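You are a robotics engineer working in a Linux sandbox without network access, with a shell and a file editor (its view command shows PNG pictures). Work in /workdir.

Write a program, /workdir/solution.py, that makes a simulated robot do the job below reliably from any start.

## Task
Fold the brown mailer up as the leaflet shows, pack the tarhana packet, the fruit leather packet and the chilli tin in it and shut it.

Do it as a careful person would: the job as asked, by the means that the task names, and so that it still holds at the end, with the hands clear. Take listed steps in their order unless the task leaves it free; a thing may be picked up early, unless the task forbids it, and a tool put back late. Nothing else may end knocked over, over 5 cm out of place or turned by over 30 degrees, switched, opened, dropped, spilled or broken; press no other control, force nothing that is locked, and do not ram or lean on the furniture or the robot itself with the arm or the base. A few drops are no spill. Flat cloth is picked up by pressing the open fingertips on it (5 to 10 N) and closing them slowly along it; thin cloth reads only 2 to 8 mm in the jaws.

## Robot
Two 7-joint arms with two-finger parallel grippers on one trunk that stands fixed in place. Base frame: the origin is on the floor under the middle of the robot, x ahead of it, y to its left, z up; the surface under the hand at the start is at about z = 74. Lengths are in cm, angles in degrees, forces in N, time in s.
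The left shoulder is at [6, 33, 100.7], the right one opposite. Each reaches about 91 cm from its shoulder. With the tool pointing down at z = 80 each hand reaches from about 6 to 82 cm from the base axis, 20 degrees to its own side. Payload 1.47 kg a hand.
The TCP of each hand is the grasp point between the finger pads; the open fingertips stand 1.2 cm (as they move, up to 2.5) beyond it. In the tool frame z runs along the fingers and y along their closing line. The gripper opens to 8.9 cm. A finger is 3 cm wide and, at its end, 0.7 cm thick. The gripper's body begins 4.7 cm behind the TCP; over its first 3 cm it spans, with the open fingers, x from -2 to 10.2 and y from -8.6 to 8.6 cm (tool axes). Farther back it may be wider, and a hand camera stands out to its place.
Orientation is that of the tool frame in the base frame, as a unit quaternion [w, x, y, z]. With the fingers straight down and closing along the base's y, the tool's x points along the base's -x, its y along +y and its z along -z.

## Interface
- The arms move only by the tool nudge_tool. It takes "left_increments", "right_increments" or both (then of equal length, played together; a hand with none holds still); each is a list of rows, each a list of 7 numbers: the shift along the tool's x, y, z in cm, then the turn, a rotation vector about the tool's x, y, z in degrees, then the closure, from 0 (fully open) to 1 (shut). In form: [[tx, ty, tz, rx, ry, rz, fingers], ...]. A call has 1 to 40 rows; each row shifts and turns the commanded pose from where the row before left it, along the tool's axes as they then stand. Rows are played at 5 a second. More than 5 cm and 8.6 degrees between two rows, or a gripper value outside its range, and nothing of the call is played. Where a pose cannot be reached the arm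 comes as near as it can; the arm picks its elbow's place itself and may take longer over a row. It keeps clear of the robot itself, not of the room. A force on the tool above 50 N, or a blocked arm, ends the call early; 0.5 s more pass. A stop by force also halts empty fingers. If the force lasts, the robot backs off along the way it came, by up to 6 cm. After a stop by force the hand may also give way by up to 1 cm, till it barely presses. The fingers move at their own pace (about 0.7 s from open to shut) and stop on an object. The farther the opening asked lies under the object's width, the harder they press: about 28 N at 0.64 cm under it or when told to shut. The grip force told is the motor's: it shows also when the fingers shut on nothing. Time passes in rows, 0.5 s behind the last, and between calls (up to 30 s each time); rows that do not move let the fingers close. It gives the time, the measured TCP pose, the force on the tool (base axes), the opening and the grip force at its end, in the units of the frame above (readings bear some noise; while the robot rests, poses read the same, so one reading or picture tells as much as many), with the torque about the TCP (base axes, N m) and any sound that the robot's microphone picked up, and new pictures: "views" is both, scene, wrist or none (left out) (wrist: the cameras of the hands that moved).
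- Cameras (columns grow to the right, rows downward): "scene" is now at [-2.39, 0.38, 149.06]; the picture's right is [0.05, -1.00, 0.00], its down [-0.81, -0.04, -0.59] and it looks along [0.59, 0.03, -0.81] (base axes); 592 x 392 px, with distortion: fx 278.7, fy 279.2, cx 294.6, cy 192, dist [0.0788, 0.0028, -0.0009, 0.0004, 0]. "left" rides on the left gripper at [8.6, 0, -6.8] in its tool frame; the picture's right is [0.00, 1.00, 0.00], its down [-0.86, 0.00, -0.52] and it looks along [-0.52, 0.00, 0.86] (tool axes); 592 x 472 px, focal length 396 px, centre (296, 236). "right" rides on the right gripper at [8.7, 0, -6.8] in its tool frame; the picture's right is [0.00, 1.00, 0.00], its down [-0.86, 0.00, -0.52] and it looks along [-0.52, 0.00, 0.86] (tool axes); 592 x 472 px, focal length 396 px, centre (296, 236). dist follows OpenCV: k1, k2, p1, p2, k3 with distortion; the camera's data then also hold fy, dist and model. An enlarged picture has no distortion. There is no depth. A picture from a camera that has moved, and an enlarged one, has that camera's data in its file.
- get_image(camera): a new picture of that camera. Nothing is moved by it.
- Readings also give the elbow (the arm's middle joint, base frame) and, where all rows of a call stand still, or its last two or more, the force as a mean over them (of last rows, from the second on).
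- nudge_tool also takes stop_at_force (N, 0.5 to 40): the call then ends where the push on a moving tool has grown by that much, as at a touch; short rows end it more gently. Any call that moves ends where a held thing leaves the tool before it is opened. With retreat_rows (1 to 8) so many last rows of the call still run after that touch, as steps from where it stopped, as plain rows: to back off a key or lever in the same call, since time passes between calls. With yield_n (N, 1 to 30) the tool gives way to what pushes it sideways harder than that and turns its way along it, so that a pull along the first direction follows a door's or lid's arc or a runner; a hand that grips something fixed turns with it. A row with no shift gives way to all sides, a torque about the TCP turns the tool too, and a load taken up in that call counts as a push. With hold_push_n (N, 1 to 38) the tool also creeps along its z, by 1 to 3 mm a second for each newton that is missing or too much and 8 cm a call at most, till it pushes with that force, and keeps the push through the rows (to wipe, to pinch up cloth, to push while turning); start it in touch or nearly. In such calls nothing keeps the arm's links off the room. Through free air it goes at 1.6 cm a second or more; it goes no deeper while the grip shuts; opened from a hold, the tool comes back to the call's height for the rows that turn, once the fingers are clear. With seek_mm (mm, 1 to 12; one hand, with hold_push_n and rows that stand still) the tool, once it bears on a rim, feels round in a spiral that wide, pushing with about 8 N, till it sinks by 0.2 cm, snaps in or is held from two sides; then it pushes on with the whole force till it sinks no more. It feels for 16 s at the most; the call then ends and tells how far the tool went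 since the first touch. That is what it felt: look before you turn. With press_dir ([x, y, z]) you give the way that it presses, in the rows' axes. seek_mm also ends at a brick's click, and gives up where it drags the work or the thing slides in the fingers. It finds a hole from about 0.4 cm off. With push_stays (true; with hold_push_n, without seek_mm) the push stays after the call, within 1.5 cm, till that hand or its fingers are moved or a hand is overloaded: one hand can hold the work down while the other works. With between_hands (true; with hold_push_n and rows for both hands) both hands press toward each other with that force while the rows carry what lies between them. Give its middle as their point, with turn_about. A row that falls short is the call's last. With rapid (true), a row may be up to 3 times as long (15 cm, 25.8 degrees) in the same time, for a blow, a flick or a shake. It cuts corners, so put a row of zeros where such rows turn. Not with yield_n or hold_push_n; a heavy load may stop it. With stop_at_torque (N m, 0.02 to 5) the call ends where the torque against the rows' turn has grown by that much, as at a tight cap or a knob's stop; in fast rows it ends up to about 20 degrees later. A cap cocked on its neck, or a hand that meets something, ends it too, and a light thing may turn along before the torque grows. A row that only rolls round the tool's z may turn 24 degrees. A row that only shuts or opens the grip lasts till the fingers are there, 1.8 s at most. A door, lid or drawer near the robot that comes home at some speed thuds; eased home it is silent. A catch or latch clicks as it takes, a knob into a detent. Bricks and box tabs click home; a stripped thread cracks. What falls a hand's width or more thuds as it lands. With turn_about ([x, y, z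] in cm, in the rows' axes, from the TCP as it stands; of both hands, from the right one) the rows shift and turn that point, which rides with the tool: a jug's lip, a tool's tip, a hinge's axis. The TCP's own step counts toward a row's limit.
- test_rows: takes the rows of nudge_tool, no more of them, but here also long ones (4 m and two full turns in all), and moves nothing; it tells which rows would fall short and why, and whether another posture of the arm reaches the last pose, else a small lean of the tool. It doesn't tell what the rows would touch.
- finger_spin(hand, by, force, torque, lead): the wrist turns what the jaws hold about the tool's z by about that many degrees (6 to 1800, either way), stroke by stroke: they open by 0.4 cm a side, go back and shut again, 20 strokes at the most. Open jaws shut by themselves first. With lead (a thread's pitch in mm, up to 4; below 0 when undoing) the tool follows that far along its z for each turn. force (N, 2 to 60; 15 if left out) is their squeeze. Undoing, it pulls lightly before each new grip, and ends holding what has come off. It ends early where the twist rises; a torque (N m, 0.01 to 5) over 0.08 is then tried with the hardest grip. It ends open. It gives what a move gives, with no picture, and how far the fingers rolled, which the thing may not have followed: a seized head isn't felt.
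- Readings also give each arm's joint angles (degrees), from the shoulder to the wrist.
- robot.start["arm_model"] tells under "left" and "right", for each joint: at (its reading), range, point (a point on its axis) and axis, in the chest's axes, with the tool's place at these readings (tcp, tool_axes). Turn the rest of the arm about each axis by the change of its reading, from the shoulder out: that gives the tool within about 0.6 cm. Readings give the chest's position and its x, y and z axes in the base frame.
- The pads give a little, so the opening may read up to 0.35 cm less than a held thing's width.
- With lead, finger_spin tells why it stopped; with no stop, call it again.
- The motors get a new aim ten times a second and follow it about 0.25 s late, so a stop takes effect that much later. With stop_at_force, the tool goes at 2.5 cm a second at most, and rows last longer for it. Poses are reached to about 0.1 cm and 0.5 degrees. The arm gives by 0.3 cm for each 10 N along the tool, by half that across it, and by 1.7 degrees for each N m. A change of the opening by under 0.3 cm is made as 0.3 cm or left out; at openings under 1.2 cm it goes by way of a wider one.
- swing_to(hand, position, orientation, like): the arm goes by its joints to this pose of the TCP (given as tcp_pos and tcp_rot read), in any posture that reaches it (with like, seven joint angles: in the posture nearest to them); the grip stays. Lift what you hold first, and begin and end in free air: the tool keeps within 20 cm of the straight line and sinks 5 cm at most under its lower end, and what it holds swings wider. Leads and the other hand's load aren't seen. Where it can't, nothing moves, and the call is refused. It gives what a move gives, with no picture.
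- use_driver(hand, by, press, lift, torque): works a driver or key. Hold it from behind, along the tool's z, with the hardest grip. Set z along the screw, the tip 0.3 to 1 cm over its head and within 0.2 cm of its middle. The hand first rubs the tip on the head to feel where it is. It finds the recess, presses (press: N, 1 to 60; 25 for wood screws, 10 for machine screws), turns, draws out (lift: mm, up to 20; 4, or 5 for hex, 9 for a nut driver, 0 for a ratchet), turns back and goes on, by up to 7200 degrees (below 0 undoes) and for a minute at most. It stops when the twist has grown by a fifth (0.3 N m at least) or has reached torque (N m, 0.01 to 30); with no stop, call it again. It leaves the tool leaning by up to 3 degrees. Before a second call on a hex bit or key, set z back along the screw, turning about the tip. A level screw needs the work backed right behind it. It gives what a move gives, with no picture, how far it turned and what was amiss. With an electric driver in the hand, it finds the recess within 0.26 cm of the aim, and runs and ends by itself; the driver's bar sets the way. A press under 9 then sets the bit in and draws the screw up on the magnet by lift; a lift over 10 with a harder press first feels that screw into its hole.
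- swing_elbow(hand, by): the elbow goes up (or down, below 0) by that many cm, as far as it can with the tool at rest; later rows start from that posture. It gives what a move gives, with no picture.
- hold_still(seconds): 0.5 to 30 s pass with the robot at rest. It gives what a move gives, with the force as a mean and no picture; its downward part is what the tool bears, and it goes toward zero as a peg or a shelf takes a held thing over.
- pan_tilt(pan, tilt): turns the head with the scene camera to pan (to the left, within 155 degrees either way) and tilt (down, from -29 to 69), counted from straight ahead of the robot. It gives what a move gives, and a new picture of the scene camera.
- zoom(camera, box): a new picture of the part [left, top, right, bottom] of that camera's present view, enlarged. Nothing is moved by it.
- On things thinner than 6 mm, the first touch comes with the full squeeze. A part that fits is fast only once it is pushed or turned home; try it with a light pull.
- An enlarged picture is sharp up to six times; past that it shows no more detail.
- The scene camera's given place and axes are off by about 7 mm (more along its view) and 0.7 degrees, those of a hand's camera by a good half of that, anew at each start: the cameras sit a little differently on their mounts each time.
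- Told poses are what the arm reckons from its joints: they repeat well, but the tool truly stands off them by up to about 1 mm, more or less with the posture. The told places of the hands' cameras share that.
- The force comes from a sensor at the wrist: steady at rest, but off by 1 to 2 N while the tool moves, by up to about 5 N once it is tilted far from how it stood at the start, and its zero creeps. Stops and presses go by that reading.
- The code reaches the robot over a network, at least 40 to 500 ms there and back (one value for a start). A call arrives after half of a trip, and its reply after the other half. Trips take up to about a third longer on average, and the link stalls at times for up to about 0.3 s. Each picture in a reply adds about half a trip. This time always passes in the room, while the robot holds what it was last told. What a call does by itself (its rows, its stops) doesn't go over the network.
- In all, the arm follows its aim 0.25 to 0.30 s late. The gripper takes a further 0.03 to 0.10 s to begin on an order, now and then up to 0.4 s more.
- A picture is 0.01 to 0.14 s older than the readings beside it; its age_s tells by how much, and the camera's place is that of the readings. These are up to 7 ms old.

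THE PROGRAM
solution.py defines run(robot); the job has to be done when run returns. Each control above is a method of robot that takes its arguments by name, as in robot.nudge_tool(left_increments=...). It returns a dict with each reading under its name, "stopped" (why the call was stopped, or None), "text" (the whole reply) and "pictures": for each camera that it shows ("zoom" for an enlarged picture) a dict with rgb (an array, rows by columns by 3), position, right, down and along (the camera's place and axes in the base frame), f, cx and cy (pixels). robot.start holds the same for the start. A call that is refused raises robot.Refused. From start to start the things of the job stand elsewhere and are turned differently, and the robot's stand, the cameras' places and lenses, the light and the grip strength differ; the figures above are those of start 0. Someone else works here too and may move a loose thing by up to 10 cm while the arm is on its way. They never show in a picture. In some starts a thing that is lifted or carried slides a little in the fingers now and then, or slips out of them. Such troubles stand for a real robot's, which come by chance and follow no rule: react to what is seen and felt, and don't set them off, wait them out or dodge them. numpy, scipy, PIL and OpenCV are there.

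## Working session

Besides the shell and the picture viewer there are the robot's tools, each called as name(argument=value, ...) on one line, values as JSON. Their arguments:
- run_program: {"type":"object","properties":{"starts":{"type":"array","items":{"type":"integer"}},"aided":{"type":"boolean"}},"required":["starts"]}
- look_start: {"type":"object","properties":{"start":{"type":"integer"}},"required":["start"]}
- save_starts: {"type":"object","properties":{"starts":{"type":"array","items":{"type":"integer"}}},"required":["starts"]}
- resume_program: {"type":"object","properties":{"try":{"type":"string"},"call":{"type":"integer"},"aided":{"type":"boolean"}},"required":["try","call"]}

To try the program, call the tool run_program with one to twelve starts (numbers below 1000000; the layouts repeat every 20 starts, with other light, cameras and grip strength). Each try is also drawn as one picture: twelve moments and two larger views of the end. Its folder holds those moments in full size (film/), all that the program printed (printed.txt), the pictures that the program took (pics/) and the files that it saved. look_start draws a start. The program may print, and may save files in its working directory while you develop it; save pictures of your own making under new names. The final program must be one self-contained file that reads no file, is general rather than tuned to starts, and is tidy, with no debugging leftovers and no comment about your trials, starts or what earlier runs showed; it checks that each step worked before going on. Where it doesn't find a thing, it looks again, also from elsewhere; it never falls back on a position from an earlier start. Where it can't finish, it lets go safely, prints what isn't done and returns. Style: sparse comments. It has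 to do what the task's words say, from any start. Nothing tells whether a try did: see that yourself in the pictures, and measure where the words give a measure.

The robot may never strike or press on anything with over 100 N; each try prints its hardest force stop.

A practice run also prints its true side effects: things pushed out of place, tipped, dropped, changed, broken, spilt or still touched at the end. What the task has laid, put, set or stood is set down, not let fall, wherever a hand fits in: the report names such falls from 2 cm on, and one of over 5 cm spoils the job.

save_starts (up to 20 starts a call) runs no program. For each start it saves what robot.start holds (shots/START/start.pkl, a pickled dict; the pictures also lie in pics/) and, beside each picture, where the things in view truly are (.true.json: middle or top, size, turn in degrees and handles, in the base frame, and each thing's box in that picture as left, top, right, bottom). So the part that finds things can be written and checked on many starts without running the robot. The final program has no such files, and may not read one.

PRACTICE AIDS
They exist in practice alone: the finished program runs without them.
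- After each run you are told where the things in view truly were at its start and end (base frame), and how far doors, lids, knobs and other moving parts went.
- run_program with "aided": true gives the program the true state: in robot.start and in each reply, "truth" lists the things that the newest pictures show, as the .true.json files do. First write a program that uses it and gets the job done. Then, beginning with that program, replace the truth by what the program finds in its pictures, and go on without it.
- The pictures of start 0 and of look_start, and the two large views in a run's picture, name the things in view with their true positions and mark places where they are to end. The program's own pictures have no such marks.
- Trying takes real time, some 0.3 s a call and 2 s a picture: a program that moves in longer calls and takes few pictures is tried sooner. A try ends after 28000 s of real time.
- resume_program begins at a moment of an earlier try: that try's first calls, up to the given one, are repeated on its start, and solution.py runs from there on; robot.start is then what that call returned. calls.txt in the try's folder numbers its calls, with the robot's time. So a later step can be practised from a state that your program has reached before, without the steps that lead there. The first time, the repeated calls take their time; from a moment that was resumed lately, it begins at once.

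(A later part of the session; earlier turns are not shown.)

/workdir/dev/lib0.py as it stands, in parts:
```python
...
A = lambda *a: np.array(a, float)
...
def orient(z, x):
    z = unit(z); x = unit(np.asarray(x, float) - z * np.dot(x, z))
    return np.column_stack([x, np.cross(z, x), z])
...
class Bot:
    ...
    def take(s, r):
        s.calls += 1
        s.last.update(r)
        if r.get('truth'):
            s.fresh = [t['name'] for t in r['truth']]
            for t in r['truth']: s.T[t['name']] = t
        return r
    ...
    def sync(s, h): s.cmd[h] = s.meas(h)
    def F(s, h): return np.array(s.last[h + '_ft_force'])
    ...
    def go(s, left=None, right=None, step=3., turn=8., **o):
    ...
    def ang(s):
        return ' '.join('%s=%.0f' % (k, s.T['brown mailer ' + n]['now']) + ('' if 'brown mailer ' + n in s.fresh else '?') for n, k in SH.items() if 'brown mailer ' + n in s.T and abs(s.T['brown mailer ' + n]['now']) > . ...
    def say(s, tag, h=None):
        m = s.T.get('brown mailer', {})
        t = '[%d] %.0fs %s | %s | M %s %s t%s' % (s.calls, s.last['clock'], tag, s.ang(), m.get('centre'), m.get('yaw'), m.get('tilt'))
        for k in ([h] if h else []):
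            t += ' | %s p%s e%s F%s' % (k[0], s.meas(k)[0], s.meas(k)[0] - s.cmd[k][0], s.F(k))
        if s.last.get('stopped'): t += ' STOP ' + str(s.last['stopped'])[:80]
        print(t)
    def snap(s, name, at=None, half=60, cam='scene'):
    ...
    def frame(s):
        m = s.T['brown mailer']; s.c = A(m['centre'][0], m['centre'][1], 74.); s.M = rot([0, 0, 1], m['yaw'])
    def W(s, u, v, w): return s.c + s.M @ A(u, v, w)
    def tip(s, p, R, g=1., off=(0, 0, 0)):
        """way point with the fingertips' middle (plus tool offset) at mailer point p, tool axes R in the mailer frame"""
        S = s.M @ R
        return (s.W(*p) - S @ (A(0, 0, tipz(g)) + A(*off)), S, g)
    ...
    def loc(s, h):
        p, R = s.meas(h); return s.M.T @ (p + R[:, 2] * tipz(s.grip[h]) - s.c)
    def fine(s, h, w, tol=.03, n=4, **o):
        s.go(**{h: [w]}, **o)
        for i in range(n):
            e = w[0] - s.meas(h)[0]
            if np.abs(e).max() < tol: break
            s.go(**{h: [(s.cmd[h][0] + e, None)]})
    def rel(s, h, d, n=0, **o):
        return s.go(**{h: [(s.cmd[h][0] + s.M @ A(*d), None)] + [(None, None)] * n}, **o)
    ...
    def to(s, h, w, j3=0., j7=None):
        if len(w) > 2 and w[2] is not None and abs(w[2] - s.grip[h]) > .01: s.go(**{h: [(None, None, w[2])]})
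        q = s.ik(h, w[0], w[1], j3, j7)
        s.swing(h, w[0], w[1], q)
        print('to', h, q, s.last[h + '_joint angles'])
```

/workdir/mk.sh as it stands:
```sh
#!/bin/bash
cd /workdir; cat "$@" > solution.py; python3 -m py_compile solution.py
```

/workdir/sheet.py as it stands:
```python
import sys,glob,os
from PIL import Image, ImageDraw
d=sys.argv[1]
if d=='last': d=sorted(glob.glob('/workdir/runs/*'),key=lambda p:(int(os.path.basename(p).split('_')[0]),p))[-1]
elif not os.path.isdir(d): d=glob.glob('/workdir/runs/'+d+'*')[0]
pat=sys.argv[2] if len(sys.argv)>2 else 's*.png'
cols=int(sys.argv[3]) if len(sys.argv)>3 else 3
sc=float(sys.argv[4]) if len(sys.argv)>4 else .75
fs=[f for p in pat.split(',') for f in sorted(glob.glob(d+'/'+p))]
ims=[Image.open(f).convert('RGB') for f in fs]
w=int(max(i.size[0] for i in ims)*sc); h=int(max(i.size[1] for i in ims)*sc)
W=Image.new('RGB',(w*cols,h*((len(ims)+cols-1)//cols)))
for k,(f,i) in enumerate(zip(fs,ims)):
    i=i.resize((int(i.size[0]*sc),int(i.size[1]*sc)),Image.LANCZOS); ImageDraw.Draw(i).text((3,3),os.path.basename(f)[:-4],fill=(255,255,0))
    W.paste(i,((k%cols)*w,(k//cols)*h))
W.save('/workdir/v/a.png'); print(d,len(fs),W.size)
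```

run_program(starts=[17], aided=true)

```text
start 17: the program ran to its end; ended at 27 s after 22 calls; force stops 0; side effects: pc box is still touched; picture: runs/007_start17/film.png
truly, at the start (base frame, cm): brown mailer middle [48.2, -0.2, 74.1], turned -83.0 degrees; tarhana packet middle [72.9, 29.4, 75.4], turned 54.0 degrees; brown mailer inside top [48.6, -0.2, 74.3], turned -83.0 degrees; fruit leather packet middle [57.0, 27.2, 75.0], turned -46.0 degrees; chilli tin middle [43.9, -41.4, 75.5], turned -164.0 degrees; brown mailer right front ear middle [41.0, -12.9, 74.1], turned to -0.0 degrees (shut 90.0, open 0.0); brown mailer right inner wall middle [50.5, -18.3, 74.1], turned to 0.0 degrees (shut 90.0, open 0.0); brown mailer right wall top middle [50.1, -15.3, 74.1], turned to 0.0 degrees (shut 90.0, open 0.0); brown mailer right outer wall middle [49.7, -12.2, 74.1], turned to 0.0 degrees (shut 90.0, open 0.0); brown mailer left inner wall middle [45.9, 17.9, 74.1], turned to 0.0 degrees (shut 90.0, open 0.0); brown mailer left wall top middle [46.3, 14.9, 74.1], turned to 0.0 degrees (shut 90.0, open 0.0); brown mailer left outer wall middle [46.7, 11.8, 74.1], turned to 0.0 degrees (shut 90.0, open 0.0); brown mailer left front ear middle [38.0, 10.3, 74.1], turned to -0.0 degrees (shut 90.0, open 0.0); brown mailer front wall middle [39.4, -1.3, 74.1], turned to 0.0 degrees (shut 90.0, open 0.0); brown mailer left back ear middle [55.5, 12.5, 74.1], turned to 0.0 degrees (shut 90.0, open 0.0); brown mailer right back ear middle [58.4, -10.7, 74.1], turned to 0.0 degrees (shut 90.0, open 0.0)
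truly, at the end (base frame, cm): brown mailer middle [48.7, -0.2, 74.1], turned -82.0 degrees; tarhana packet middle [72.9, 29.4, 75.4], turned 54.0 degrees; brown mailer inside top [49.1, -0.2, 74.3], turned -82.0 degrees; fruit leather packet middle [57.0, 27.2, 75.0], turned -46.0 degrees; chilli tin middle [43.9, -41.4, 75.5], turned -164.0 degrees; brown mailer back wall middle [57.5, 0.9, 74.1], turned to -0.0 degrees (shut 90.0, open 0.0); brown mailer front wall middle [39.9, -1.4, 74.2], turned to 0.3 degrees (shut 90.0, open 0.0); brown mailer right front ear middle [41.5, -13.0, 74.2], turned to 0.0 degrees (shut 90.0, open 0.0); brown mailer left outer wall middle [47.1, 11.8, 74.2], turned to 0.0 degrees (shut 90.0, open 0.0); brown mailer left back ear middle [55.8, 12.5, 74.2], turned to 0.0 degrees (shut 90.0, open 0.0); brown mailer right back ear middle [58.9, -10.7, 74.2], turned to 0.0 degrees (shut 90.0, open 0.0); brown mailer right outer wall middle [50.3, -12.2, 74.2], turned to 0.0 degrees (shut 90.0, open 0.0); brown mailer lid middle [66.2, 2.1, 74.2], turned to 0.0 degrees (shut 90.0, open 0.0); brown mailer left wall top middle [46.7, 14.8, 74.2], turned to -0.0 degrees (shut 90.0, open 0.0); brown mailer left front ear middle [38.4, 10.2, 74.2], turned to -0.0 degrees (shut 90.0, open 0.0); brown mailer right wall top middle [50.7, -15.3, 74.2], turned to -0.0 degrees (shut 90.0, open 0.0)
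truly, parts that move: brown mailer right front ear turns from 90 (shut) to 0 (open) degrees: -0 at the start, -0 to -0 on the way, 0 at the end; brown mailer right inner wall turns from 90 (shut) to 0 (open) degrees: 0 at the start, 0 to 0 on the way, 0 at the end; brown mailer right wall top turns from 90 (shut) to 0 (open) degrees: 0 at the start, 0 to 0 on the way, -0 at the end; brown mailer right outer wall turns from 90 (shut) to 0 (open) degrees: 0 at the start, 0 to 0 on the way, 0 at the end; brown mailer left inner wall turns from 90 (shut) to 0 (open) degrees: 0 at the start, 0 to 0 on the way, 0 at the end; brown mailer left wall top turns from 90 (shut) to 0 (open) degrees: 0 at the start, 0 to 0 on the way, -0 at the end; brown mailer left outer wall turns from 90 (shut) to 0 (open) degrees: 0 at the start, 0 to 0 on the way, 0 at the end; brown mailer left front ear turns from 90 (shut) to 0 (open) degrees: -0 at the start, -0 to -0 on the way, -0 at the end
to left [ 26.03  20.38   0.   101.79   6.65  67.49  29.96] [26.8, 20.4, -0.8, 101.8, 6.7, 67.4, 29.9]
[4] 9s l |  | M [48.3, -0.3, 74.2] -83.0 t0 | l p[52.38  1.17 75.72] e[ 0.09 -0.04  0.63] F[-3.7  2.2 11.6]
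start 16  [  4.01 -13.55   0.04] [ 0.02  0.2  -0.2 ] [-0.01, 0.03, 0.0] [48.3, -0.3, 74.2]
edge 18  [  4.04 -12.93   0.07] [ 0.4  -0.05  0.1 ] [0.06, 0.01, 0.0] [48.4, -0.3, 74.1]
lifted 20  [  4.05 -12.29   1.48] [-0.19  0.12  0.  ] [-0.04, 0.02, 0.0] [48.7, -0.2, 74.1]
under 22  [  4.01 -11.45   1.43] [-0.24 -0.27  0.3 ] [-0.03, -0.04, 0.0] [48.7, -0.2, 74.1]
```

```bash
cd /workdir; cat > dev/e4.py <<'EOF'
def run(robot):
    b = Bot(robot); b.frame()
    def look(tag,h='right',pic=False):
        b.snap(tag,at=b.W(4,-10,1),half=40) if pic else b.take(robot.get_image(camera='scene'))
        print(tag,b.calls,b.ang(),b.loc(h),b.M.T@b.F(h),b.T['brown mailer']['centre'],b.T['brown mailer']['yaw'])
    Rh = orient([0,-.3,-1],[0,1,0])
    b.to('left',b.tip((-8,4,14),Rh,0))
    b.go(left=[b.tip((0,4.5,2),Rh,0)])
    b.go(left=[b.tip((0,4.5,-.5),Rh,0)],step=.5,stop_at_force=4)
    b.rel('left',(0,0,-1.1),2); b.say('l','left')
    b.to('right',b.tip((14,-14,15),orient([0,0,-1],[1,0,0]),.6))
    for name,g,al in [('pad10',.6,10),('pad0',.6,4),('back5',1,5),('pad20',.6,20)]:
        b.frame()
        Rs=orient([0,np.sin(np.radians(al)),-np.cos(np.radians(al))],[1,0,0])
        # tool y is -v: the outer finger is on +y
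        off=(0,8.9*(1-g)/2,0) if g<1 else (0,-.6,0)
        z=(.6 if g<1 else 1.2)*np.sin(np.radians(al))+.05
        b.go(right=[b.tip((4,-13,2),Rs,g,off)])
        b.fine('right',b.tip((4,-12.2,z+.3),Rs,g,off),step=1)
        b.fine('right',b.tip((4,-12.2,z),Rs,g,off),step=1); look(name)
        b.rel('right',(0,1.2,0),step=.1,stop_at_force=3); look('edge')
        p=b.cmd['right'][0]
        b.go(right=[(p+b.M@A(0,dv,z),None) for dv,z in [(.12,0),(.2,.15),(.27,.4),(.36,.8)]],step=.3); look('lifted',pic=True)
        b.rel('right',(0,-1.5,0),2,step=1); look('off')
        if b.T['brown mailer front wall']['now']>2: break
EOF
./mk.sh dev/lib0.py dev/e4.py
```

```text
(no output)
```

run_program(starts=[17], aided=true)

```text
start 17: the program ran to its end; ended at 69 s after 67 calls; force stops 0; side effects: pc box is still touched; picture: runs/008_start17/film.png
truly, at the start (base frame, cm): brown mailer middle [48.2, -0.2, 74.1], turned -83.0 degrees; tarhana packet middle [72.9, 29.4, 75.4], turned 54.0 degrees; brown mailer inside top [48.6, -0.2, 74.3], turned -83.0 degrees; fruit leather packet middle [57.0, 27.2, 75.0], turned -46.0 degrees; chilli tin middle [43.9, -41.4, 75.5], turned -164.0 degrees; brown mailer right front ear middle [41.0, -12.9, 74.1], turned to -0.0 degrees (shut 90.0, open 0.0); brown mailer right inner wall middle [50.5, -18.3, 74.1], turned to 0.0 degrees (shut 90.0, open 0.0); brown mailer right wall top middle [50.1, -15.3, 74.1], turned to 0.0 degrees (shut 90.0, open 0.0); brown mailer right outer wall middle [49.7, -12.2, 74.1], turned to 0.0 degrees (shut 90.0, open 0.0); brown mailer left inner wall middle [45.9, 17.9, 74.1], turned to 0.0 degrees (shut 90.0, open 0.0); brown mailer left wall top middle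 [46.3, 14.9, 74.1], turned to 0.0 degrees (shut 90.0, open 0.0); brown mailer left outer wall middle [46.7, 11.8, 74.1], turned to 0.0 degrees (shut 90.0, open 0.0); brown mailer left front ear middle [38.0, 10.3, 74.1], turned to -0.0 degrees (shut 90.0, open 0.0); brown mailer front wall middle [39.4, -1.3, 74.1], turned to 0.0 degrees (shut 90.0, open 0.0); brown mailer left back ear middle [55.5, 12.5, 74.1], turned to 0.0 degrees (shut 90.0, open 0.0); brown mailer right back ear middle [58.4, -10.7, 74.1], turned to 0.0 degrees (shut 90.0, open 0.0)
truly, at the end (base frame, cm): brown mailer middle [48.9, -0.3, 74.2], turned -83.0 degrees; tarhana packet middle [72.9, 29.4, 75.4], turned 54.0 degrees; brown mailer inside top [49.3, -0.2, 74.3], turned -83.0 degrees; fruit leather packet middle [57.0, 27.2, 75.0], turned -46.0 degrees; chilli tin middle [43.9, -41.4, 75.5], turned -164.0 degrees; brown mailer back wall middle [57.7, 0.9, 74.1], turned to 0.0 degrees (shut 90.0, open 0.0); brown mailer front wall middle [40.1, -1.4, 74.2], turned to -0.0 degrees (shut 90.0, open 0.0); brown mailer right front ear middle [41.7, -13.0, 74.2], turned to 0.0 degrees (shut 90.0, open 0.0); brown mailer right back ear middle [59.1, -10.8, 74.2], turned to 0.0 degrees (shut 90.0, open 0.0); brown mailer left back ear middle [56.1, 12.5, 74.2], turned to 0.0 degrees (shut 90.0, open 0.0); brown mailer right outer wall middle [50.4, -12.3, 74.2], turned to 0.0 degrees (shut 90.0, open 0.0); brown mailer left outer wall middle [47.3, 11.7, 74.2], turned to 0.0 degrees (shut 90.0, open 0.0); brown mailer lid middle [66.4, 2.0, 74.2], turned to 0.0 degrees (shut 90.0, open 0.0); brown mailer right wall top middle [50.8, -15.4, 74.2], turned to -0.0 degrees (shut 90.0, open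 0.0); brown mailer left wall top middle [46.9, 14.8, 74.2], turned to -0.0 degrees (shut 90.0, open 0.0); brown mailer left front ear middle [38.7, 10.2, 74.2], turned to 0.0 degrees (shut 90.0, open 0.0)
truly, parts that move: brown mailer right front ear turns from 90 (shut) to 0 (open) degrees: -0 at the start, -0 to -0 on the way, 0 at the end; brown mailer right inner wall turns from 90 (shut) to 0 (open) degrees: 0 at the start, 0 to 0 on the way, 0 at the end; brown mailer right wall top turns from 90 (shut) to 0 (open) degrees: 0 at the start, 0 to 0 on the way, -0 at the end; brown mailer right outer wall turns from 90 (shut) to 0 (open) degrees: 0 at the start, 0 to 0 on the way, 0 at the end; brown mailer left inner wall turns from 90 (shut) to 0 (open) degrees: 0 at the start, 0 to 0 on the way, 0 at the end; brown mailer left wall top turns from 90 (shut) to 0 (open) degrees: 0 at the start, 0 to 0 on the way, -0 at the end; brown mailer left outer wall turns from 90 (shut) to 0 (open) degrees: 0 at the start, 0 to 0 on the way, 0 at the end; brown mailer left front ear turns from 90 (shut) to 0 (open) degrees: -0 at the start, -0 to -0 on the way, 0 at the end
to left [24.74 24.38  0.   95.79  9.04 74.33 28.18] [25.8, 24.5, -1.2, 95.6, 9.3, 74.5, 28.0]
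[4] 10s l |  | M [48.4, -0.3, 74.2] -83.0 t0 | l p[53.15  0.27 75.81] e[ 0.16 -0.1   1.01] F[-6.9  4.3 19.1]
to right [ 29.81 -20.33   0.   146.38   0.01  53.95 112.82] [28.8, -20.4, 1.0, 146.5, 0.2, 53.8, 112.5]
pad10 12  [  3.98 -10.43   0.47] [ 0.3  -0.04 -0.2 ] [48.5, -0.4, 74.2] -83.0
edge 14  [ 3.93 -9.67  0.6 ] [ 0.97 -1.13  3.4 ] [48.5, -0.4, 74.2] -83.0
lifted 16  [ 3.98 -9.3   1.22] [-0.2   0.02 -0.2 ] [48.5, -0.4, 74.2] -83.0
off 18  [  4.01 -10.8    1.21] [0.38 0.66 0.1 ] [48.5, -0.4, 74.2] -83.0
pad0 29  [  4.  -10.4   0.2] [ 2.   -0.14  2.8 ] [48.5, -0.4, 74.2] -83.0
edge 31  [  3.89 -10.19   0.19] [0.51 0.84 0.2 ] [48.5, -0.4, 74.2] -83.0
lifted 33  [ 3.96 -9.87  0.93] [0.32 0.16 0.1 ] [48.5, -0.4, 74.2] -83.0
off 35  [  3.93 -11.38   0.88] [ 0.14  0.29 -0.2 ] [48.5, -0.4, 74.2] -83.0
back5 43  [  4.01 -12.8    0.13] [ 0.12  0.19 -0.1 ] [48.5, -0.4, 74.2] -83.0
edge 45  [  3.92 -12.09   0.17] [ 0.6  -0.07  0.8 ] [48.6, -0.4, 74.2] -83.0
lifted 47  [  3.91 -11.78   0.9 ] [0.46 0.45 0.2 ] [48.6, -0.4, 74.2] -83.0
off 49  [  3.93 -13.31   0.93] [0.12 0.19 0.  ] [48.6, -0.4, 74.2] -83.0
pad20 61  [  3.97 -10.55   0.81] [ 0.1  -0.01 -0.1 ] [48.6, -0.4, 74.2] -83.0
edge 63  [ 4.04 -9.66  0.83] [ 0.29 -0.14  0.  ] [48.9, -0.3, 74.2] -83.0
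lifted 65  [ 3.99 -9.21  1.65] [ 0.11  0.09 -0.2 ] [48.9, -0.3, 74.2] -83.0
off 67  [  4.03 -10.79   1.67] [ 0.07 -0.21 -0.2 ] [48.9, -0.3, 74.2] -83.0
```

```bash
cd /workdir; python3 sheet.py last 's0[1-4]*.png' 4 .7; python3 - <<'EOF'
from PIL import Image
a=Image.open('/workdir/v/a.png'); b=Image.open('/workdir/runs/008_start17/film/'+sorted(__import__('os').listdir('/workdir/runs/008_start17/film'))[4])
c=Image.open('/workdir/shots/17/pics/000_right.png').crop((0,290,200,472)).resize((600,546),Image.LANCZOS).point(lambda v:255*(v/255)**.5)
W=Image.new('RGB',(a.size[0],a.size[1]+546)); W.paste(a,(0,0)); W.paste(b,(0,a.size[1])); W.paste(c,(700,a.size[1])); W.save('/workdir/v/a.png')
EOF
```

```text
/workdir/runs/008_start17 4 (1656, 275)
```

View /workdir/v/a.png

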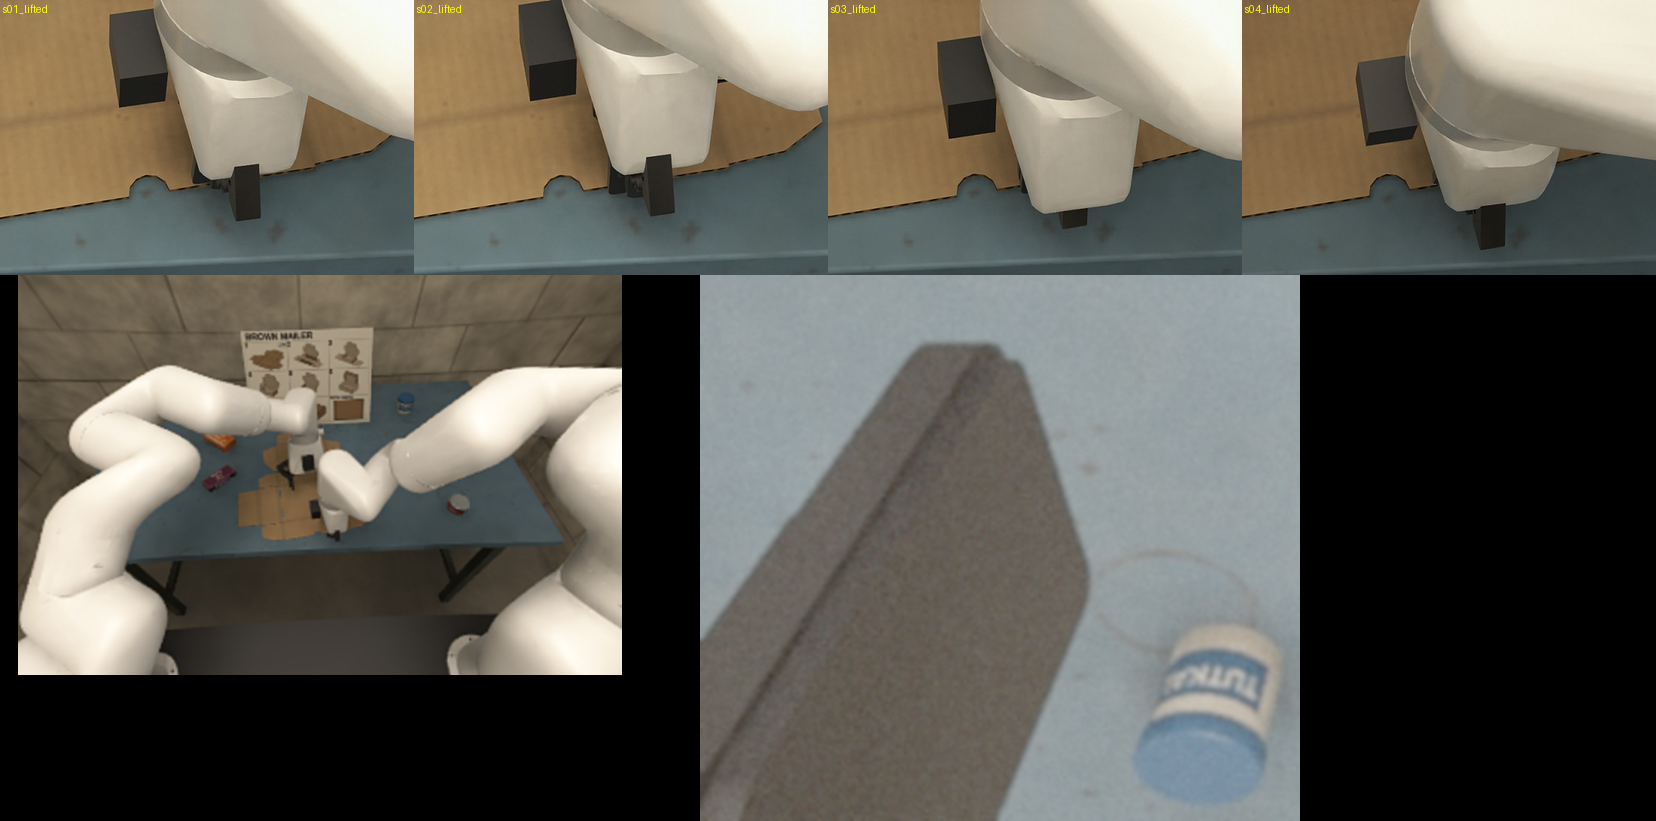

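```bash
cd /workdir; cat > dev/e4.py <<'EOF'
def run(robot):
    b = Bot(robot); b.frame()
    def look(tag,h='right',pic=False):
        b.take(robot.get_image(camera='scene'))
        print(tag,b.calls,b.T['brown mailer front wall']['now'],b.loc(h),b.M.T@b.F(h),b.M.T@b.F('left'),b.T['brown mailer']['centre'][:2])
    Rh = orient([0,-.3,-1],[0,1,0])
    b.to('left',b.tip((-8,4,14),Rh,0))
    b.go(left=[b.tip((1,4.5,2),Rh,0)])
    b.go(left=[b.tip((1,4.5,-.5),Rh,0)],step=.5,stop_at_force=4)
    b.rel('left',(0,-.2,-1.),2); b.say('l','left')
    b.to('right',b.tip((14,-14,15),orient([0,0,-1],[1,0,0]),1))
    for name,g,al in [('back2',1,2)]:
        b.frame()
        Rs=orient([0,np.sin(np.radians(al)),-np.cos(np.radians(al))],[1,0,0])
        b.go(right=[b.tip((4,-12.7,1),Rs,g)])
        b.go(right=[b.tip((4,-12.7,-.5),Rs,g)],step=.2,stop_at_force=2); look('table')
        for i in range(14):
            b.rel('right',(0,.1,0),2)
            F=b.M.T@b.F('right')
            if i>2: look('in')
            if F[1]<-8: break
        for i in range(7):
            b.rel('right',(0,.03,.1),2); look('up')
EOF
./mk.sh dev/lib0.py dev/e4.py
```

```text
(no output)
```

run_program(starts=[17], aided=true)

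```text
start 17: the program ran to its end; ended at 48 s after 48 calls; force stops 0; side effects: pc box is still touched; picture: runs/009_start17/film.png
truly, at the start (base frame, cm): brown mailer middle [48.2, -0.2, 74.1], turned -83.0 degrees; tarhana packet middle [72.9, 29.4, 75.4], turned 54.0 degrees; brown mailer inside top [48.6, -0.2, 74.3], turned -83.0 degrees; fruit leather packet middle [57.0, 27.2, 75.0], turned -46.0 degrees; chilli tin middle [43.9, -41.4, 75.5], turned -164.0 degrees; brown mailer right front ear middle [41.0, -12.9, 74.1], turned to -0.0 degrees (shut 90.0, open 0.0); brown mailer right inner wall middle [50.5, -18.3, 74.1], turned to 0.0 degrees (shut 90.0, open 0.0); brown mailer right wall top middle [50.1, -15.3, 74.1], turned to 0.0 degrees (shut 90.0, open 0.0); brown mailer right outer wall middle [49.7, -12.2, 74.1], turned to 0.0 degrees (shut 90.0, open 0.0); brown mailer left inner wall middle [45.9, 17.9, 74.1], turned to 0.0 degrees (shut 90.0, open 0.0); brown mailer left wall top middle [46.3, 14.9, 74.1], turned to 0.0 degrees (shut 90.0, open 0.0); brown mailer left outer wall middle [46.7, 11.8, 74.1], turned to 0.0 degrees (shut 90.0, open 0.0); brown mailer left front ear middle [38.0, 10.3, 74.1], turned to -0.0 degrees (shut 90.0, open 0.0); brown mailer front wall middle [39.4, -1.3, 74.1], turned to 0.0 degrees (shut 90.0, open 0.0); brown mailer left back ear middle [55.5, 12.5, 74.1], turned to 0.0 degrees (shut 90.0, open 0.0); brown mailer right back ear middle [58.4, -10.7, 74.1], turned to 0.0 degrees (shut 90.0, open 0.0)
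truly, at the end (base frame, cm): brown mailer middle [48.4, -0.3, 74.2], turned -83.0 degrees; tarhana packet middle [72.9, 29.4, 75.4], turned 54.0 degrees; brown mailer inside top [48.8, -0.2, 74.3], turned -83.0 degrees; fruit leather packet middle [57.0, 27.2, 75.0], turned -46.0 degrees; chilli tin middle [43.9, -41.4, 75.5], turned -164.0 degrees; brown mailer back wall middle [57.3, 0.9, 74.1], turned to 0.0 degrees (shut 90.0, open 0.0); brown mailer front wall middle [39.6, -1.4, 74.2], turned to -0.0 degrees (shut 90.0, open 0.0); brown mailer right front ear middle [41.2, -13.1, 74.2], turned to 0.0 degrees (shut 90.0, open 0.0); brown mailer right back ear middle [58.6, -10.8, 74.2], turned to 0.0 degrees (shut 90.0, open 0.0); brown mailer right outer wall middle [50.0, -12.3, 74.2], turned to 0.0 degrees (shut 90.0, open 0.0); brown mailer lid middle [65.9, 2.0, 74.1], turned to -0.0 degrees (shut 90.0, open 0.0); brown mailer left back ear middle [55.6, 12.4, 74.2], turned to 0.0 degrees (shut 90.0, open 0.0); brown mailer left outer wall middle [46.9, 11.7, 74.2], turned to 0.0 degrees (shut 90.0, open 0.0); brown mailer right wall top middle [50.4, -15.4, 74.2], turned to -0.0 degrees (shut 90.0, open 0.0); brown mailer left front ear middle [38.2, 10.2, 74.2], turned to 0.0 degrees (shut 90.0, open 0.0); brown mailer right lid wing middle [67.4, -8.1, 74.2], turned to 0.0 degrees (shut 90.0, open 0.0)
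truly, parts that move: brown mailer right front ear turns from 90 (shut) to 0 (open) degrees: -0 at the start, -0 to -0 on the way, 0 at the end; brown mailer right inner wall turns from 90 (shut) to 0 (open) degrees: 0 at the start, 0 to 0 on the way, 0 at the end; brown mailer right wall top turns from 90 (shut) to 0 (open) degrees: 0 at the start, 0 to 0 on the way, -0 at the end; brown mailer right outer wall turns from 90 (shut) to 0 (open) degrees: 0 at the start, 0 to 0 on the way, 0 at the end; brown mailer left inner wall turns from 90 (shut) to 0 (open) degrees: 0 at the start, 0 to 0 on the way, 0 at the end; brown mailer left wall top turns from 90 (shut) to 0 (open) degrees: 0 at the start, 0 to 0 on the way, -0 at the end; brown mailer left outer wall turns from 90 (shut) to 0 (open) degrees: 0 at the start, 0 to 0 on the way, 0 at the end; brown mailer left front ear turns from 90 (shut) to 0 (open) degrees: -0 at the start, -0 to -0 on the way, 0 at the end
to left [24.74 24.38  0.   95.79  9.04 74.33 28.18] [24.7, 24.4, 0.0, 95.7, 9.1, 74.2, 28.1]
[4] 9s l |  | M [48.3, -0.3, 74.2] -83.0 t0 | l p[53.11 -0.58 75.82] e[0.18 0.01 0.91] F[-3.1  3.8 15. ]
to right [ 29.81 -20.33   0.   146.38   0.01  53.95 112.82] [28.9, -20.4, 0.9, 146.6, 0.5, 53.7, 112.2]
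table 9 -0.0 [  4.04 -12.66   0.01] [0.14 0.29 0.2 ] [ 0.19 -0.93  1.5 ] [48.3, -0.3]
in 14 -0.0 [  4.1  -12.31   0.01] [-0.06  0.31  0.1 ] [-0.67 -0.52  1.3 ] [48.3, -0.3]
in 16 -0.0 [  4.03 -12.19   0.05] [ 0.25 -0.43  1.3 ] [-0.58 -0.63  1.5 ] [48.3, -0.3]
in 18 -0.0 [  4.01 -12.09   0.05] [-0.25 -1.18  2.4 ] [-0.64 -0.32  1.2 ] [48.3, -0.3]
in 20 -0.0 [  4.01 -12.04   0.18] [ 0.74 -3.01  5.2 ] [-0.41 -0.05  1.3 ] [48.3, -0.3]
in 22 -0.0 [  4.01 -11.89   0.22] [ 0.42 -3.98  6.2 ] [-0.29  0.14  1.  ] [48.4, -0.3]
in 24 -0.0 [  4.01 -11.89   0.22] [ 0.43 -3.88  6.  ] [-0.27  0.24  1.2 ] [48.4, -0.3]
in 26 -0.0 [  3.97 -11.77   0.24] [ 0.27 -3.56  6.  ] [-0.26  0.33  1.3 ] [48.4, -0.3]
in 28 -0.0 [  3.99 -11.65   0.28] [-0.59 -3.15  5.7 ] [0.12 0.19 1.  ] [48.4, -0.3]
in 30 -0.0 [  3.98 -11.52   0.27] [ 0.46 -2.78  6.  ] [-0.06  0.31  1.2 ] [48.4, -0.3]
in 32 -0.0 [  3.98 -11.52   0.27] [ 0.46 -2.78  6.  ] [-0.38  0.15  1.  ] [48.4, -0.3]
in 34 -0.0 [  3.97 -11.4    0.3 ] [ 0.21 -3.25  6.4 ] [0.04 0.3  1.  ] [48.4, -0.3]
up 36 -0.0 [  4.05 -11.28   0.29] [ 0.91 -2.43  5.7 ] [-0.29  0.14  1.  ] [48.4, -0.3]
up 38 -0.0 [  4.1  -11.18   0.28] [0.51 0.04 0.7 ] [-0.22 -0.17  1.3 ] [48.4, -0.3]
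up 40 -0.0 [  4.08 -11.17   0.29] [0.25 0.37 0.3 ] [-0.12 -0.19  1.5 ] [48.4, -0.3]
up 42 -0.0 [  4.08 -11.18   0.4 ] [ 0.28  0.67 -0.2 ] [-0.25 -0.37  1.1 ] [48.4, -0.3]
up 44 -0.0 [  4.1  -11.19   0.5 ] [ 0.12  0.19 -0.2 ] [-0.25 -0.37  1.3 ] [48.4, -0.3]
up 46 -0.0 [  4.08 -11.09   0.62] [-0.07  0.21  0.  ] [-0.35 -0.36  1.3 ] [48.4, -0.3]
up 48 -0.0 [  4.1  -11.1    0.75] [-0.14  0.52  0.  ] [-0.33 -0.26  1.3 ] [48.4, -0.3]
```

```bash
cd /workdir; cat > dev/e4.py <<'EOF'
def run(robot):
    b = Bot(robot); b.frame()
    def look(tag,h='right',pic=False):
        b.take(robot.get_image(camera='scene'))
        print(tag,b.calls,b.T['brown mailer front wall']['now'],b.loc(h),b.M.T@b.F(h),b.M.T@b.F('left'),b.T['brown mailer']['centre'][:2])
    Rh = orient([0,-.3,-1],[0,1,0])
    b.to('left',b.tip((-8,4,14),Rh,0))
    b.to('right',b.tip((14,-14,15),orient([0,0,-1],[1,0,0]),.6))
    b.go(left=[b.tip((1,4.5,2),Rh,0)])
    b.go(left=[b.tip((1,4.5,-.5),Rh,0)],step=.5,stop_at_force=4)
    b.rel('left',(0,-.2,-1.),2); look('l')
    for name,g,al in [('pad',.6,8)]:
        Rs=orient([0,np.sin(np.radians(al)),-np.cos(np.radians(al))],[1,0,0]); off=(0,8.9*(1-g)/2,0)
        b.go(right=[b.tip((4,-12.0,1),Rs,g,off)]); look('nudge')
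        b.go(right=[b.tip((4,-12.0,-.5),Rs,g,off)],step=.2,stop_at_force=2); look('table')
        if b.F('left')[2]<5:
            b.sync('left'); b.rel('left',(0,-.2,-1.),2); look('l')
        for i in range(12):
            b.rel('right',(0,.1,0),2)
            F=b.M.T@b.F('right')
            if i>2: look('in')
            if F[1]<-8: break
        for i in range(7):
            b.rel('right',(0,.03,.1),2); look('up')
    b.go(right=[b.tip((4,-14,8),Rs,1),b.tip((28,0,8),Rs,1)])
    for al in (0,5,10,20,30,45):
        Rs=orient([0,np.sin(np.radians(al)),-np.cos(np.radians(al))],[1,0,0])
        b.go(right=[b.tip((28,0,1),Rs,1)])
        b.go(right=[b.tip((28,0,-.5),Rs,1)],step=.3,stop_at_force=2); b.rel('right',(0,0,-.15),2); print(al,b.loc('right')[2].round(2),end='; ')
EOF
./mk.sh dev/lib0.py dev/e4.py
```

```text
(no output)
```

run_program(starts=[17], aided=true)

```text
start 17: the program ran to its end; ended at 71 s after 67 calls; force stops 0; side effects: pc box is still touched; picture: runs/010_start17/film.png
truly, at the start (base frame, cm): brown mailer middle [48.2, -0.2, 74.1], turned -83.0 degrees; tarhana packet middle [72.9, 29.4, 75.4], turned 54.0 degrees; brown mailer inside top [48.6, -0.2, 74.3], turned -83.0 degrees; fruit leather packet middle [57.0, 27.2, 75.0], turned -46.0 degrees; chilli tin middle [43.9, -41.4, 75.5], turned -164.0 degrees; brown mailer right front ear middle [41.0, -12.9, 74.1], turned to -0.0 degrees (shut 90.0, open 0.0); brown mailer right inner wall middle [50.5, -18.3, 74.1], turned to 0.0 degrees (shut 90.0, open 0.0); brown mailer right wall top middle [50.1, -15.3, 74.1], turned to 0.0 degrees (shut 90.0, open 0.0); brown mailer right outer wall middle [49.7, -12.2, 74.1], turned to 0.0 degrees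 (shut 90.0, open 0.0); brown mailer left inner wall middle [45.9, 17.9, 74.1], turned to 0.0 degrees (shut 90.0, open 0.0); brown mailer left wall top middle [46.3, 14.9, 74.1], turned to 0.0 degrees (shut 90.0, open 0.0); brown mailer left outer wall middle [46.7, 11.8, 74.1], turned to 0.0 degrees (shut 90.0, open 0.0); brown mailer left front ear middle [38.0, 10.3, 74.1], turned to -0.0 degrees (shut 90.0, open 0.0); brown mailer front wall middle [39.4, -1.3, 74.1], turned to 0.0 degrees (shut 90.0, open 0.0); brown mailer left back ear middle [55.5, 12.5, 74.1], turned to 0.0 degrees (shut 90.0, open 0.0); brown mailer right back ear middle [58.4, -10.7, 74.1], turned to 0.0 degrees (shut 90.0, open 0.0)
truly, at the end (base frame, cm): brown mailer middle [48.5, -0.5, 74.2], turned -83.0 degrees; tarhana packet middle [72.9, 29.4, 75.4], turned 54.0 degrees; brown mailer inside top [48.9, -0.4, 74.3], turned -83.0 degrees; fruit leather packet middle [57.0, 27.2, 75.0], turned -46.0 degrees; brown mailer back wall middle [57.3, 0.7, 74.1], turned to 0.0 degrees (shut 90.0, open 0.0); brown mailer right inner wall middle [50.8, -18.5, 74.2], turned to -0.0 degrees (shut 90.0, open 0.0); brown mailer right back ear middle [58.7, -11.0, 74.2], turned to 0.0 degrees (shut 90.0, open 0.0); brown mailer right outer wall middle [50.0, -12.5, 74.2], turned to 0.0 degrees (shut 90.0, open 0.0); brown mailer right wall top middle [50.4, -15.5, 74.2], turned to -0.0 degrees (shut 90.0, open 0.0); brown mailer lid middle [66.0, 1.8, 74.1], turned to 0.0 degrees (shut 90.0, open 0.0); brown mailer left back ear middle [55.7, 12.3, 74.2], turned to 0.0 degrees (shut 90.0, open 0.0); brown mailer front wall middle [39.7, -1.6, 74.2], turned to -0.0 degrees (shut 90.0, open 0.0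); brown mailer left outer wall middle [46.9, 11.6, 74.2], turned to 0.0 degrees (shut 90.0, open 0.0); brown mailer right lid wing middle [67.4, -8.3, 74.2], turned to 0.0 degrees (shut 90.0, open 0.0); brown mailer left wall top middle [46.6, 14.6, 74.2], turned to -0.0 degrees (shut 90.0, open 0.0); brown mailer left lid wing middle [64.9, 11.9, 74.2], turned to 0.0 degrees (shut 90.0, open 0.0)
truly, parts that move: brown mailer right front ear turns from 90 (shut) to 0 (open) degrees: -0 at the start, -0 to -0 on the way, 0 at the end; brown mailer right inner wall turns from 90 (shut) to 0 (open) degrees: 0 at the start, 0 to 0 on the way, -0 at the end; brown mailer right wall top turns from 90 (shut) to 0 (open) degrees: 0 at the start, 0 to 0 on the way, -0 at the end; brown mailer right outer wall turns from 90 (shut) to 0 (open) degrees: 0 at the start, 0 to 0 on the way, 0 at the end; brown mailer left inner wall turns from 90 (shut) to 0 (open) degrees: 0 at the start, 0 to 0 on the way, 0 at the end; brown mailer left wall top turns from 90 (shut) to 0 (open) degrees: 0 at the start, 0 to 0 on the way, -0 at the end; brown mailer left outer wall turns from 90 (shut) to 0 (open) degrees: 0 at the start, 0 to 0 on the way, 0 at the end; brown mailer left front ear turns from 90 (shut) to 0 (open) degrees: -0 at the start, -0 to -0 on the way, 0 at the end
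to left [24.74 24.38  0.   95.79  9.04 74.33 28.18] [25.8, 24.5, -1.2, 95.6, 9.3, 74.5, 28.0]
to right [ 29.81 -20.33   0.   146.38   0.01  53.95 112.82] [29.2, -20.5, 0.5, 146.5, 0.4, 53.9, 112.4]
l 7 -0.0 [ 13.97 -14.01  15.06] [-0.19  0.12  0.3 ] [-4.92 -3.93 16.5 ] [48.3, -0.3]
nudge 9 -0.0 [  3.98 -10.26   1.22] [-0.1   0.01 -0.3 ] [-4.48 -3.68 16.2 ] [48.3, -0.3]
table 11 -0.0 [  3.94 -10.29   0.35] [-0.1   0.01  0.5 ] [-0.61 -0.83  2.  ] [48.3, -0.3]
l 13 -0.0 [  4.01 -10.32   0.36] [-0.1   0.01  0.1 ] [-5.76 -5.04 19.  ] [48.4, -0.4]
in 18 -0.0 [ 4.02 -9.93  0.36] [0.12 0.19 0.1 ] [-5.51 -4.66 18.4 ] [48.4, -0.4]
in 20 -0.0 [ 4.06 -9.75  0.38] [ 0.1  -0.01  0.1 ] [-5.47 -4.37 18.6 ] [48.4, -0.4]
in 22 -0.0 [ 4.06 -9.71  0.4 ] [ 0.12  0.19 -0.3 ] [-5.18 -4.4  18.3 ] [48.4, -0.4]
in 24 -0.0 [ 4.04 -9.61  0.39] [-0.24 -0.27 -0.2 ] [-4.89 -4.54 18.4 ] [48.4, -0.4]
in 26 -0.0 [ 4.04 -9.53  0.46] [ 0.55 -2.08  3.2 ] [-4.74 -4.15 18.  ] [48.4, -0.4]
in 28 -0.0 [ 4.03 -9.5   0.51] [ 0.63 -2.29  3.5 ] [-4.7  -3.86 18.1 ] [48.4, -0.4]
in 30 -0.0 [ 4.01 -9.4   0.53] [ 1.46 -2.9   4.9 ] [-4.69 -3.76 17.9 ] [48.4, -0.4]
in 32 -0.0 [ 4.   -9.25  0.55] [ 0.74 -3.01  4.4 ] [-4.57 -3.57 18.  ] [48.4, -0.4]
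in 34 -0.0 [ 3.98 -9.12  0.58] [ 0.87 -2.73  4.8 ] [-4.36 -3.49 17.7 ] [48.4, -0.4]
up 36 -0.0 [ 3.97 -9.06  0.6 ] [ 0.66 -1.19  2.4 ] [-4.47 -3.58 17.6 ] [48.4, -0.4]
up 38 -0.0 [ 3.97 -9.06  0.57] [ 0.77 -1.1   2.4 ] [-4.36 -3.49 17.5 ] [48.4, -0.4]
up 40 -0.0 [ 4.04 -9.    0.68] [0.33 0.26 0.1 ] [-4.16 -3.52 17.8 ] [48.4, -0.4]
up 42 -0.0 [ 4.04 -8.99  0.68] [0.42 0.15 0.  ] [-4.35 -3.4  17.4 ] [48.4, -0.4]
up 44 -0.0 [ 4.04 -8.95  0.82] [ 0.35  0.36 -0.2 ] [-4.23 -3.31 17.5 ] [48.4, -0.4]
up 46 -0.0 [ 4.05 -8.98  0.93] [ 0.14  0.29 -0.2 ] [-4.04 -3.33 17.4 ] [48.4, -0.4]
up 48 -0.0 [ 4.04 -8.9   1.08] [ 0.15  0.38 -0.2 ] [-4.01 -3.13 17.4 ] [48.4, -0.4]
0 0.0; 5 0.03; 10 0.08; 20 0.15; 30 0.21; 45 0.33;
```

```bash
cd /workdir; cat > dev/e4.py <<'EOF'
def run(robot):
    b = Bot(robot); b.frame()
    def look(tag,h='right',pic=False):
        b.take(robot.get_image(camera='scene'))
        print(tag,b.calls,b.T['brown mailer front wall']['now'],b.loc(h),b.M.T@b.F(h),b.T['brown mailer']['centre'][:2])
    Rh = orient([0,-.4,-1],[0,1,0])
    b.to('left',b.tip((-8,4,14),Rh,0))
    b.to('right',b.tip((14,-14,15),orient([0,0,-1],[1,0,0]),.2))
    b.go(left=[b.tip((1,5.5,2),Rh,0)])
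    b.go(left=[b.tip((1,5.5,-.5),Rh,0)],step=.5,stop_at_force=4)
    for name,g,al,slope in [('pad',.2,3.5,0),('pad',.2,3.5,1)]:
        Rs=orient([0,np.sin(np.radians(al)),-np.cos(np.radians(al))],[1,0,0]); off=(0,8.9*(1-g)/2,0)
        b.go(right=[b.tip((4,-12.0,1),Rs,g,off)])
        b.go(right=[b.tip((4,-12.0,-.5),Rs,g,off)],step=.2,stop_at_force=2); look('table')
        b.rel('left',(.1,-.1,-1.),2); b.rel('right',(0,0,-.1),2); look('l')
        for i in range(24):
            b.rel('right',(0,.05,0),2)
            F=b.M.T@b.F('right')
            if F[1]<-1.5: look('in')
            if F[1]<-5: break
        if slope:
            p=b.cmd['right'][0]
            b.go(right=[(p+b.M@A(0,dv,z),None) for dv,z in [(.03,.2),(.06,.5),(.16,.9)]],step=.3); look('lifted')
        else:
          for i in range(6):
            b.rel('right',(0,.02,.1),2); look('up')
        b.rel('right',(0,-1,0),2); look('off')
        b.frame()
EOF
./mk.sh dev/lib0.py dev/e4.py
```

```text
(no output)
```

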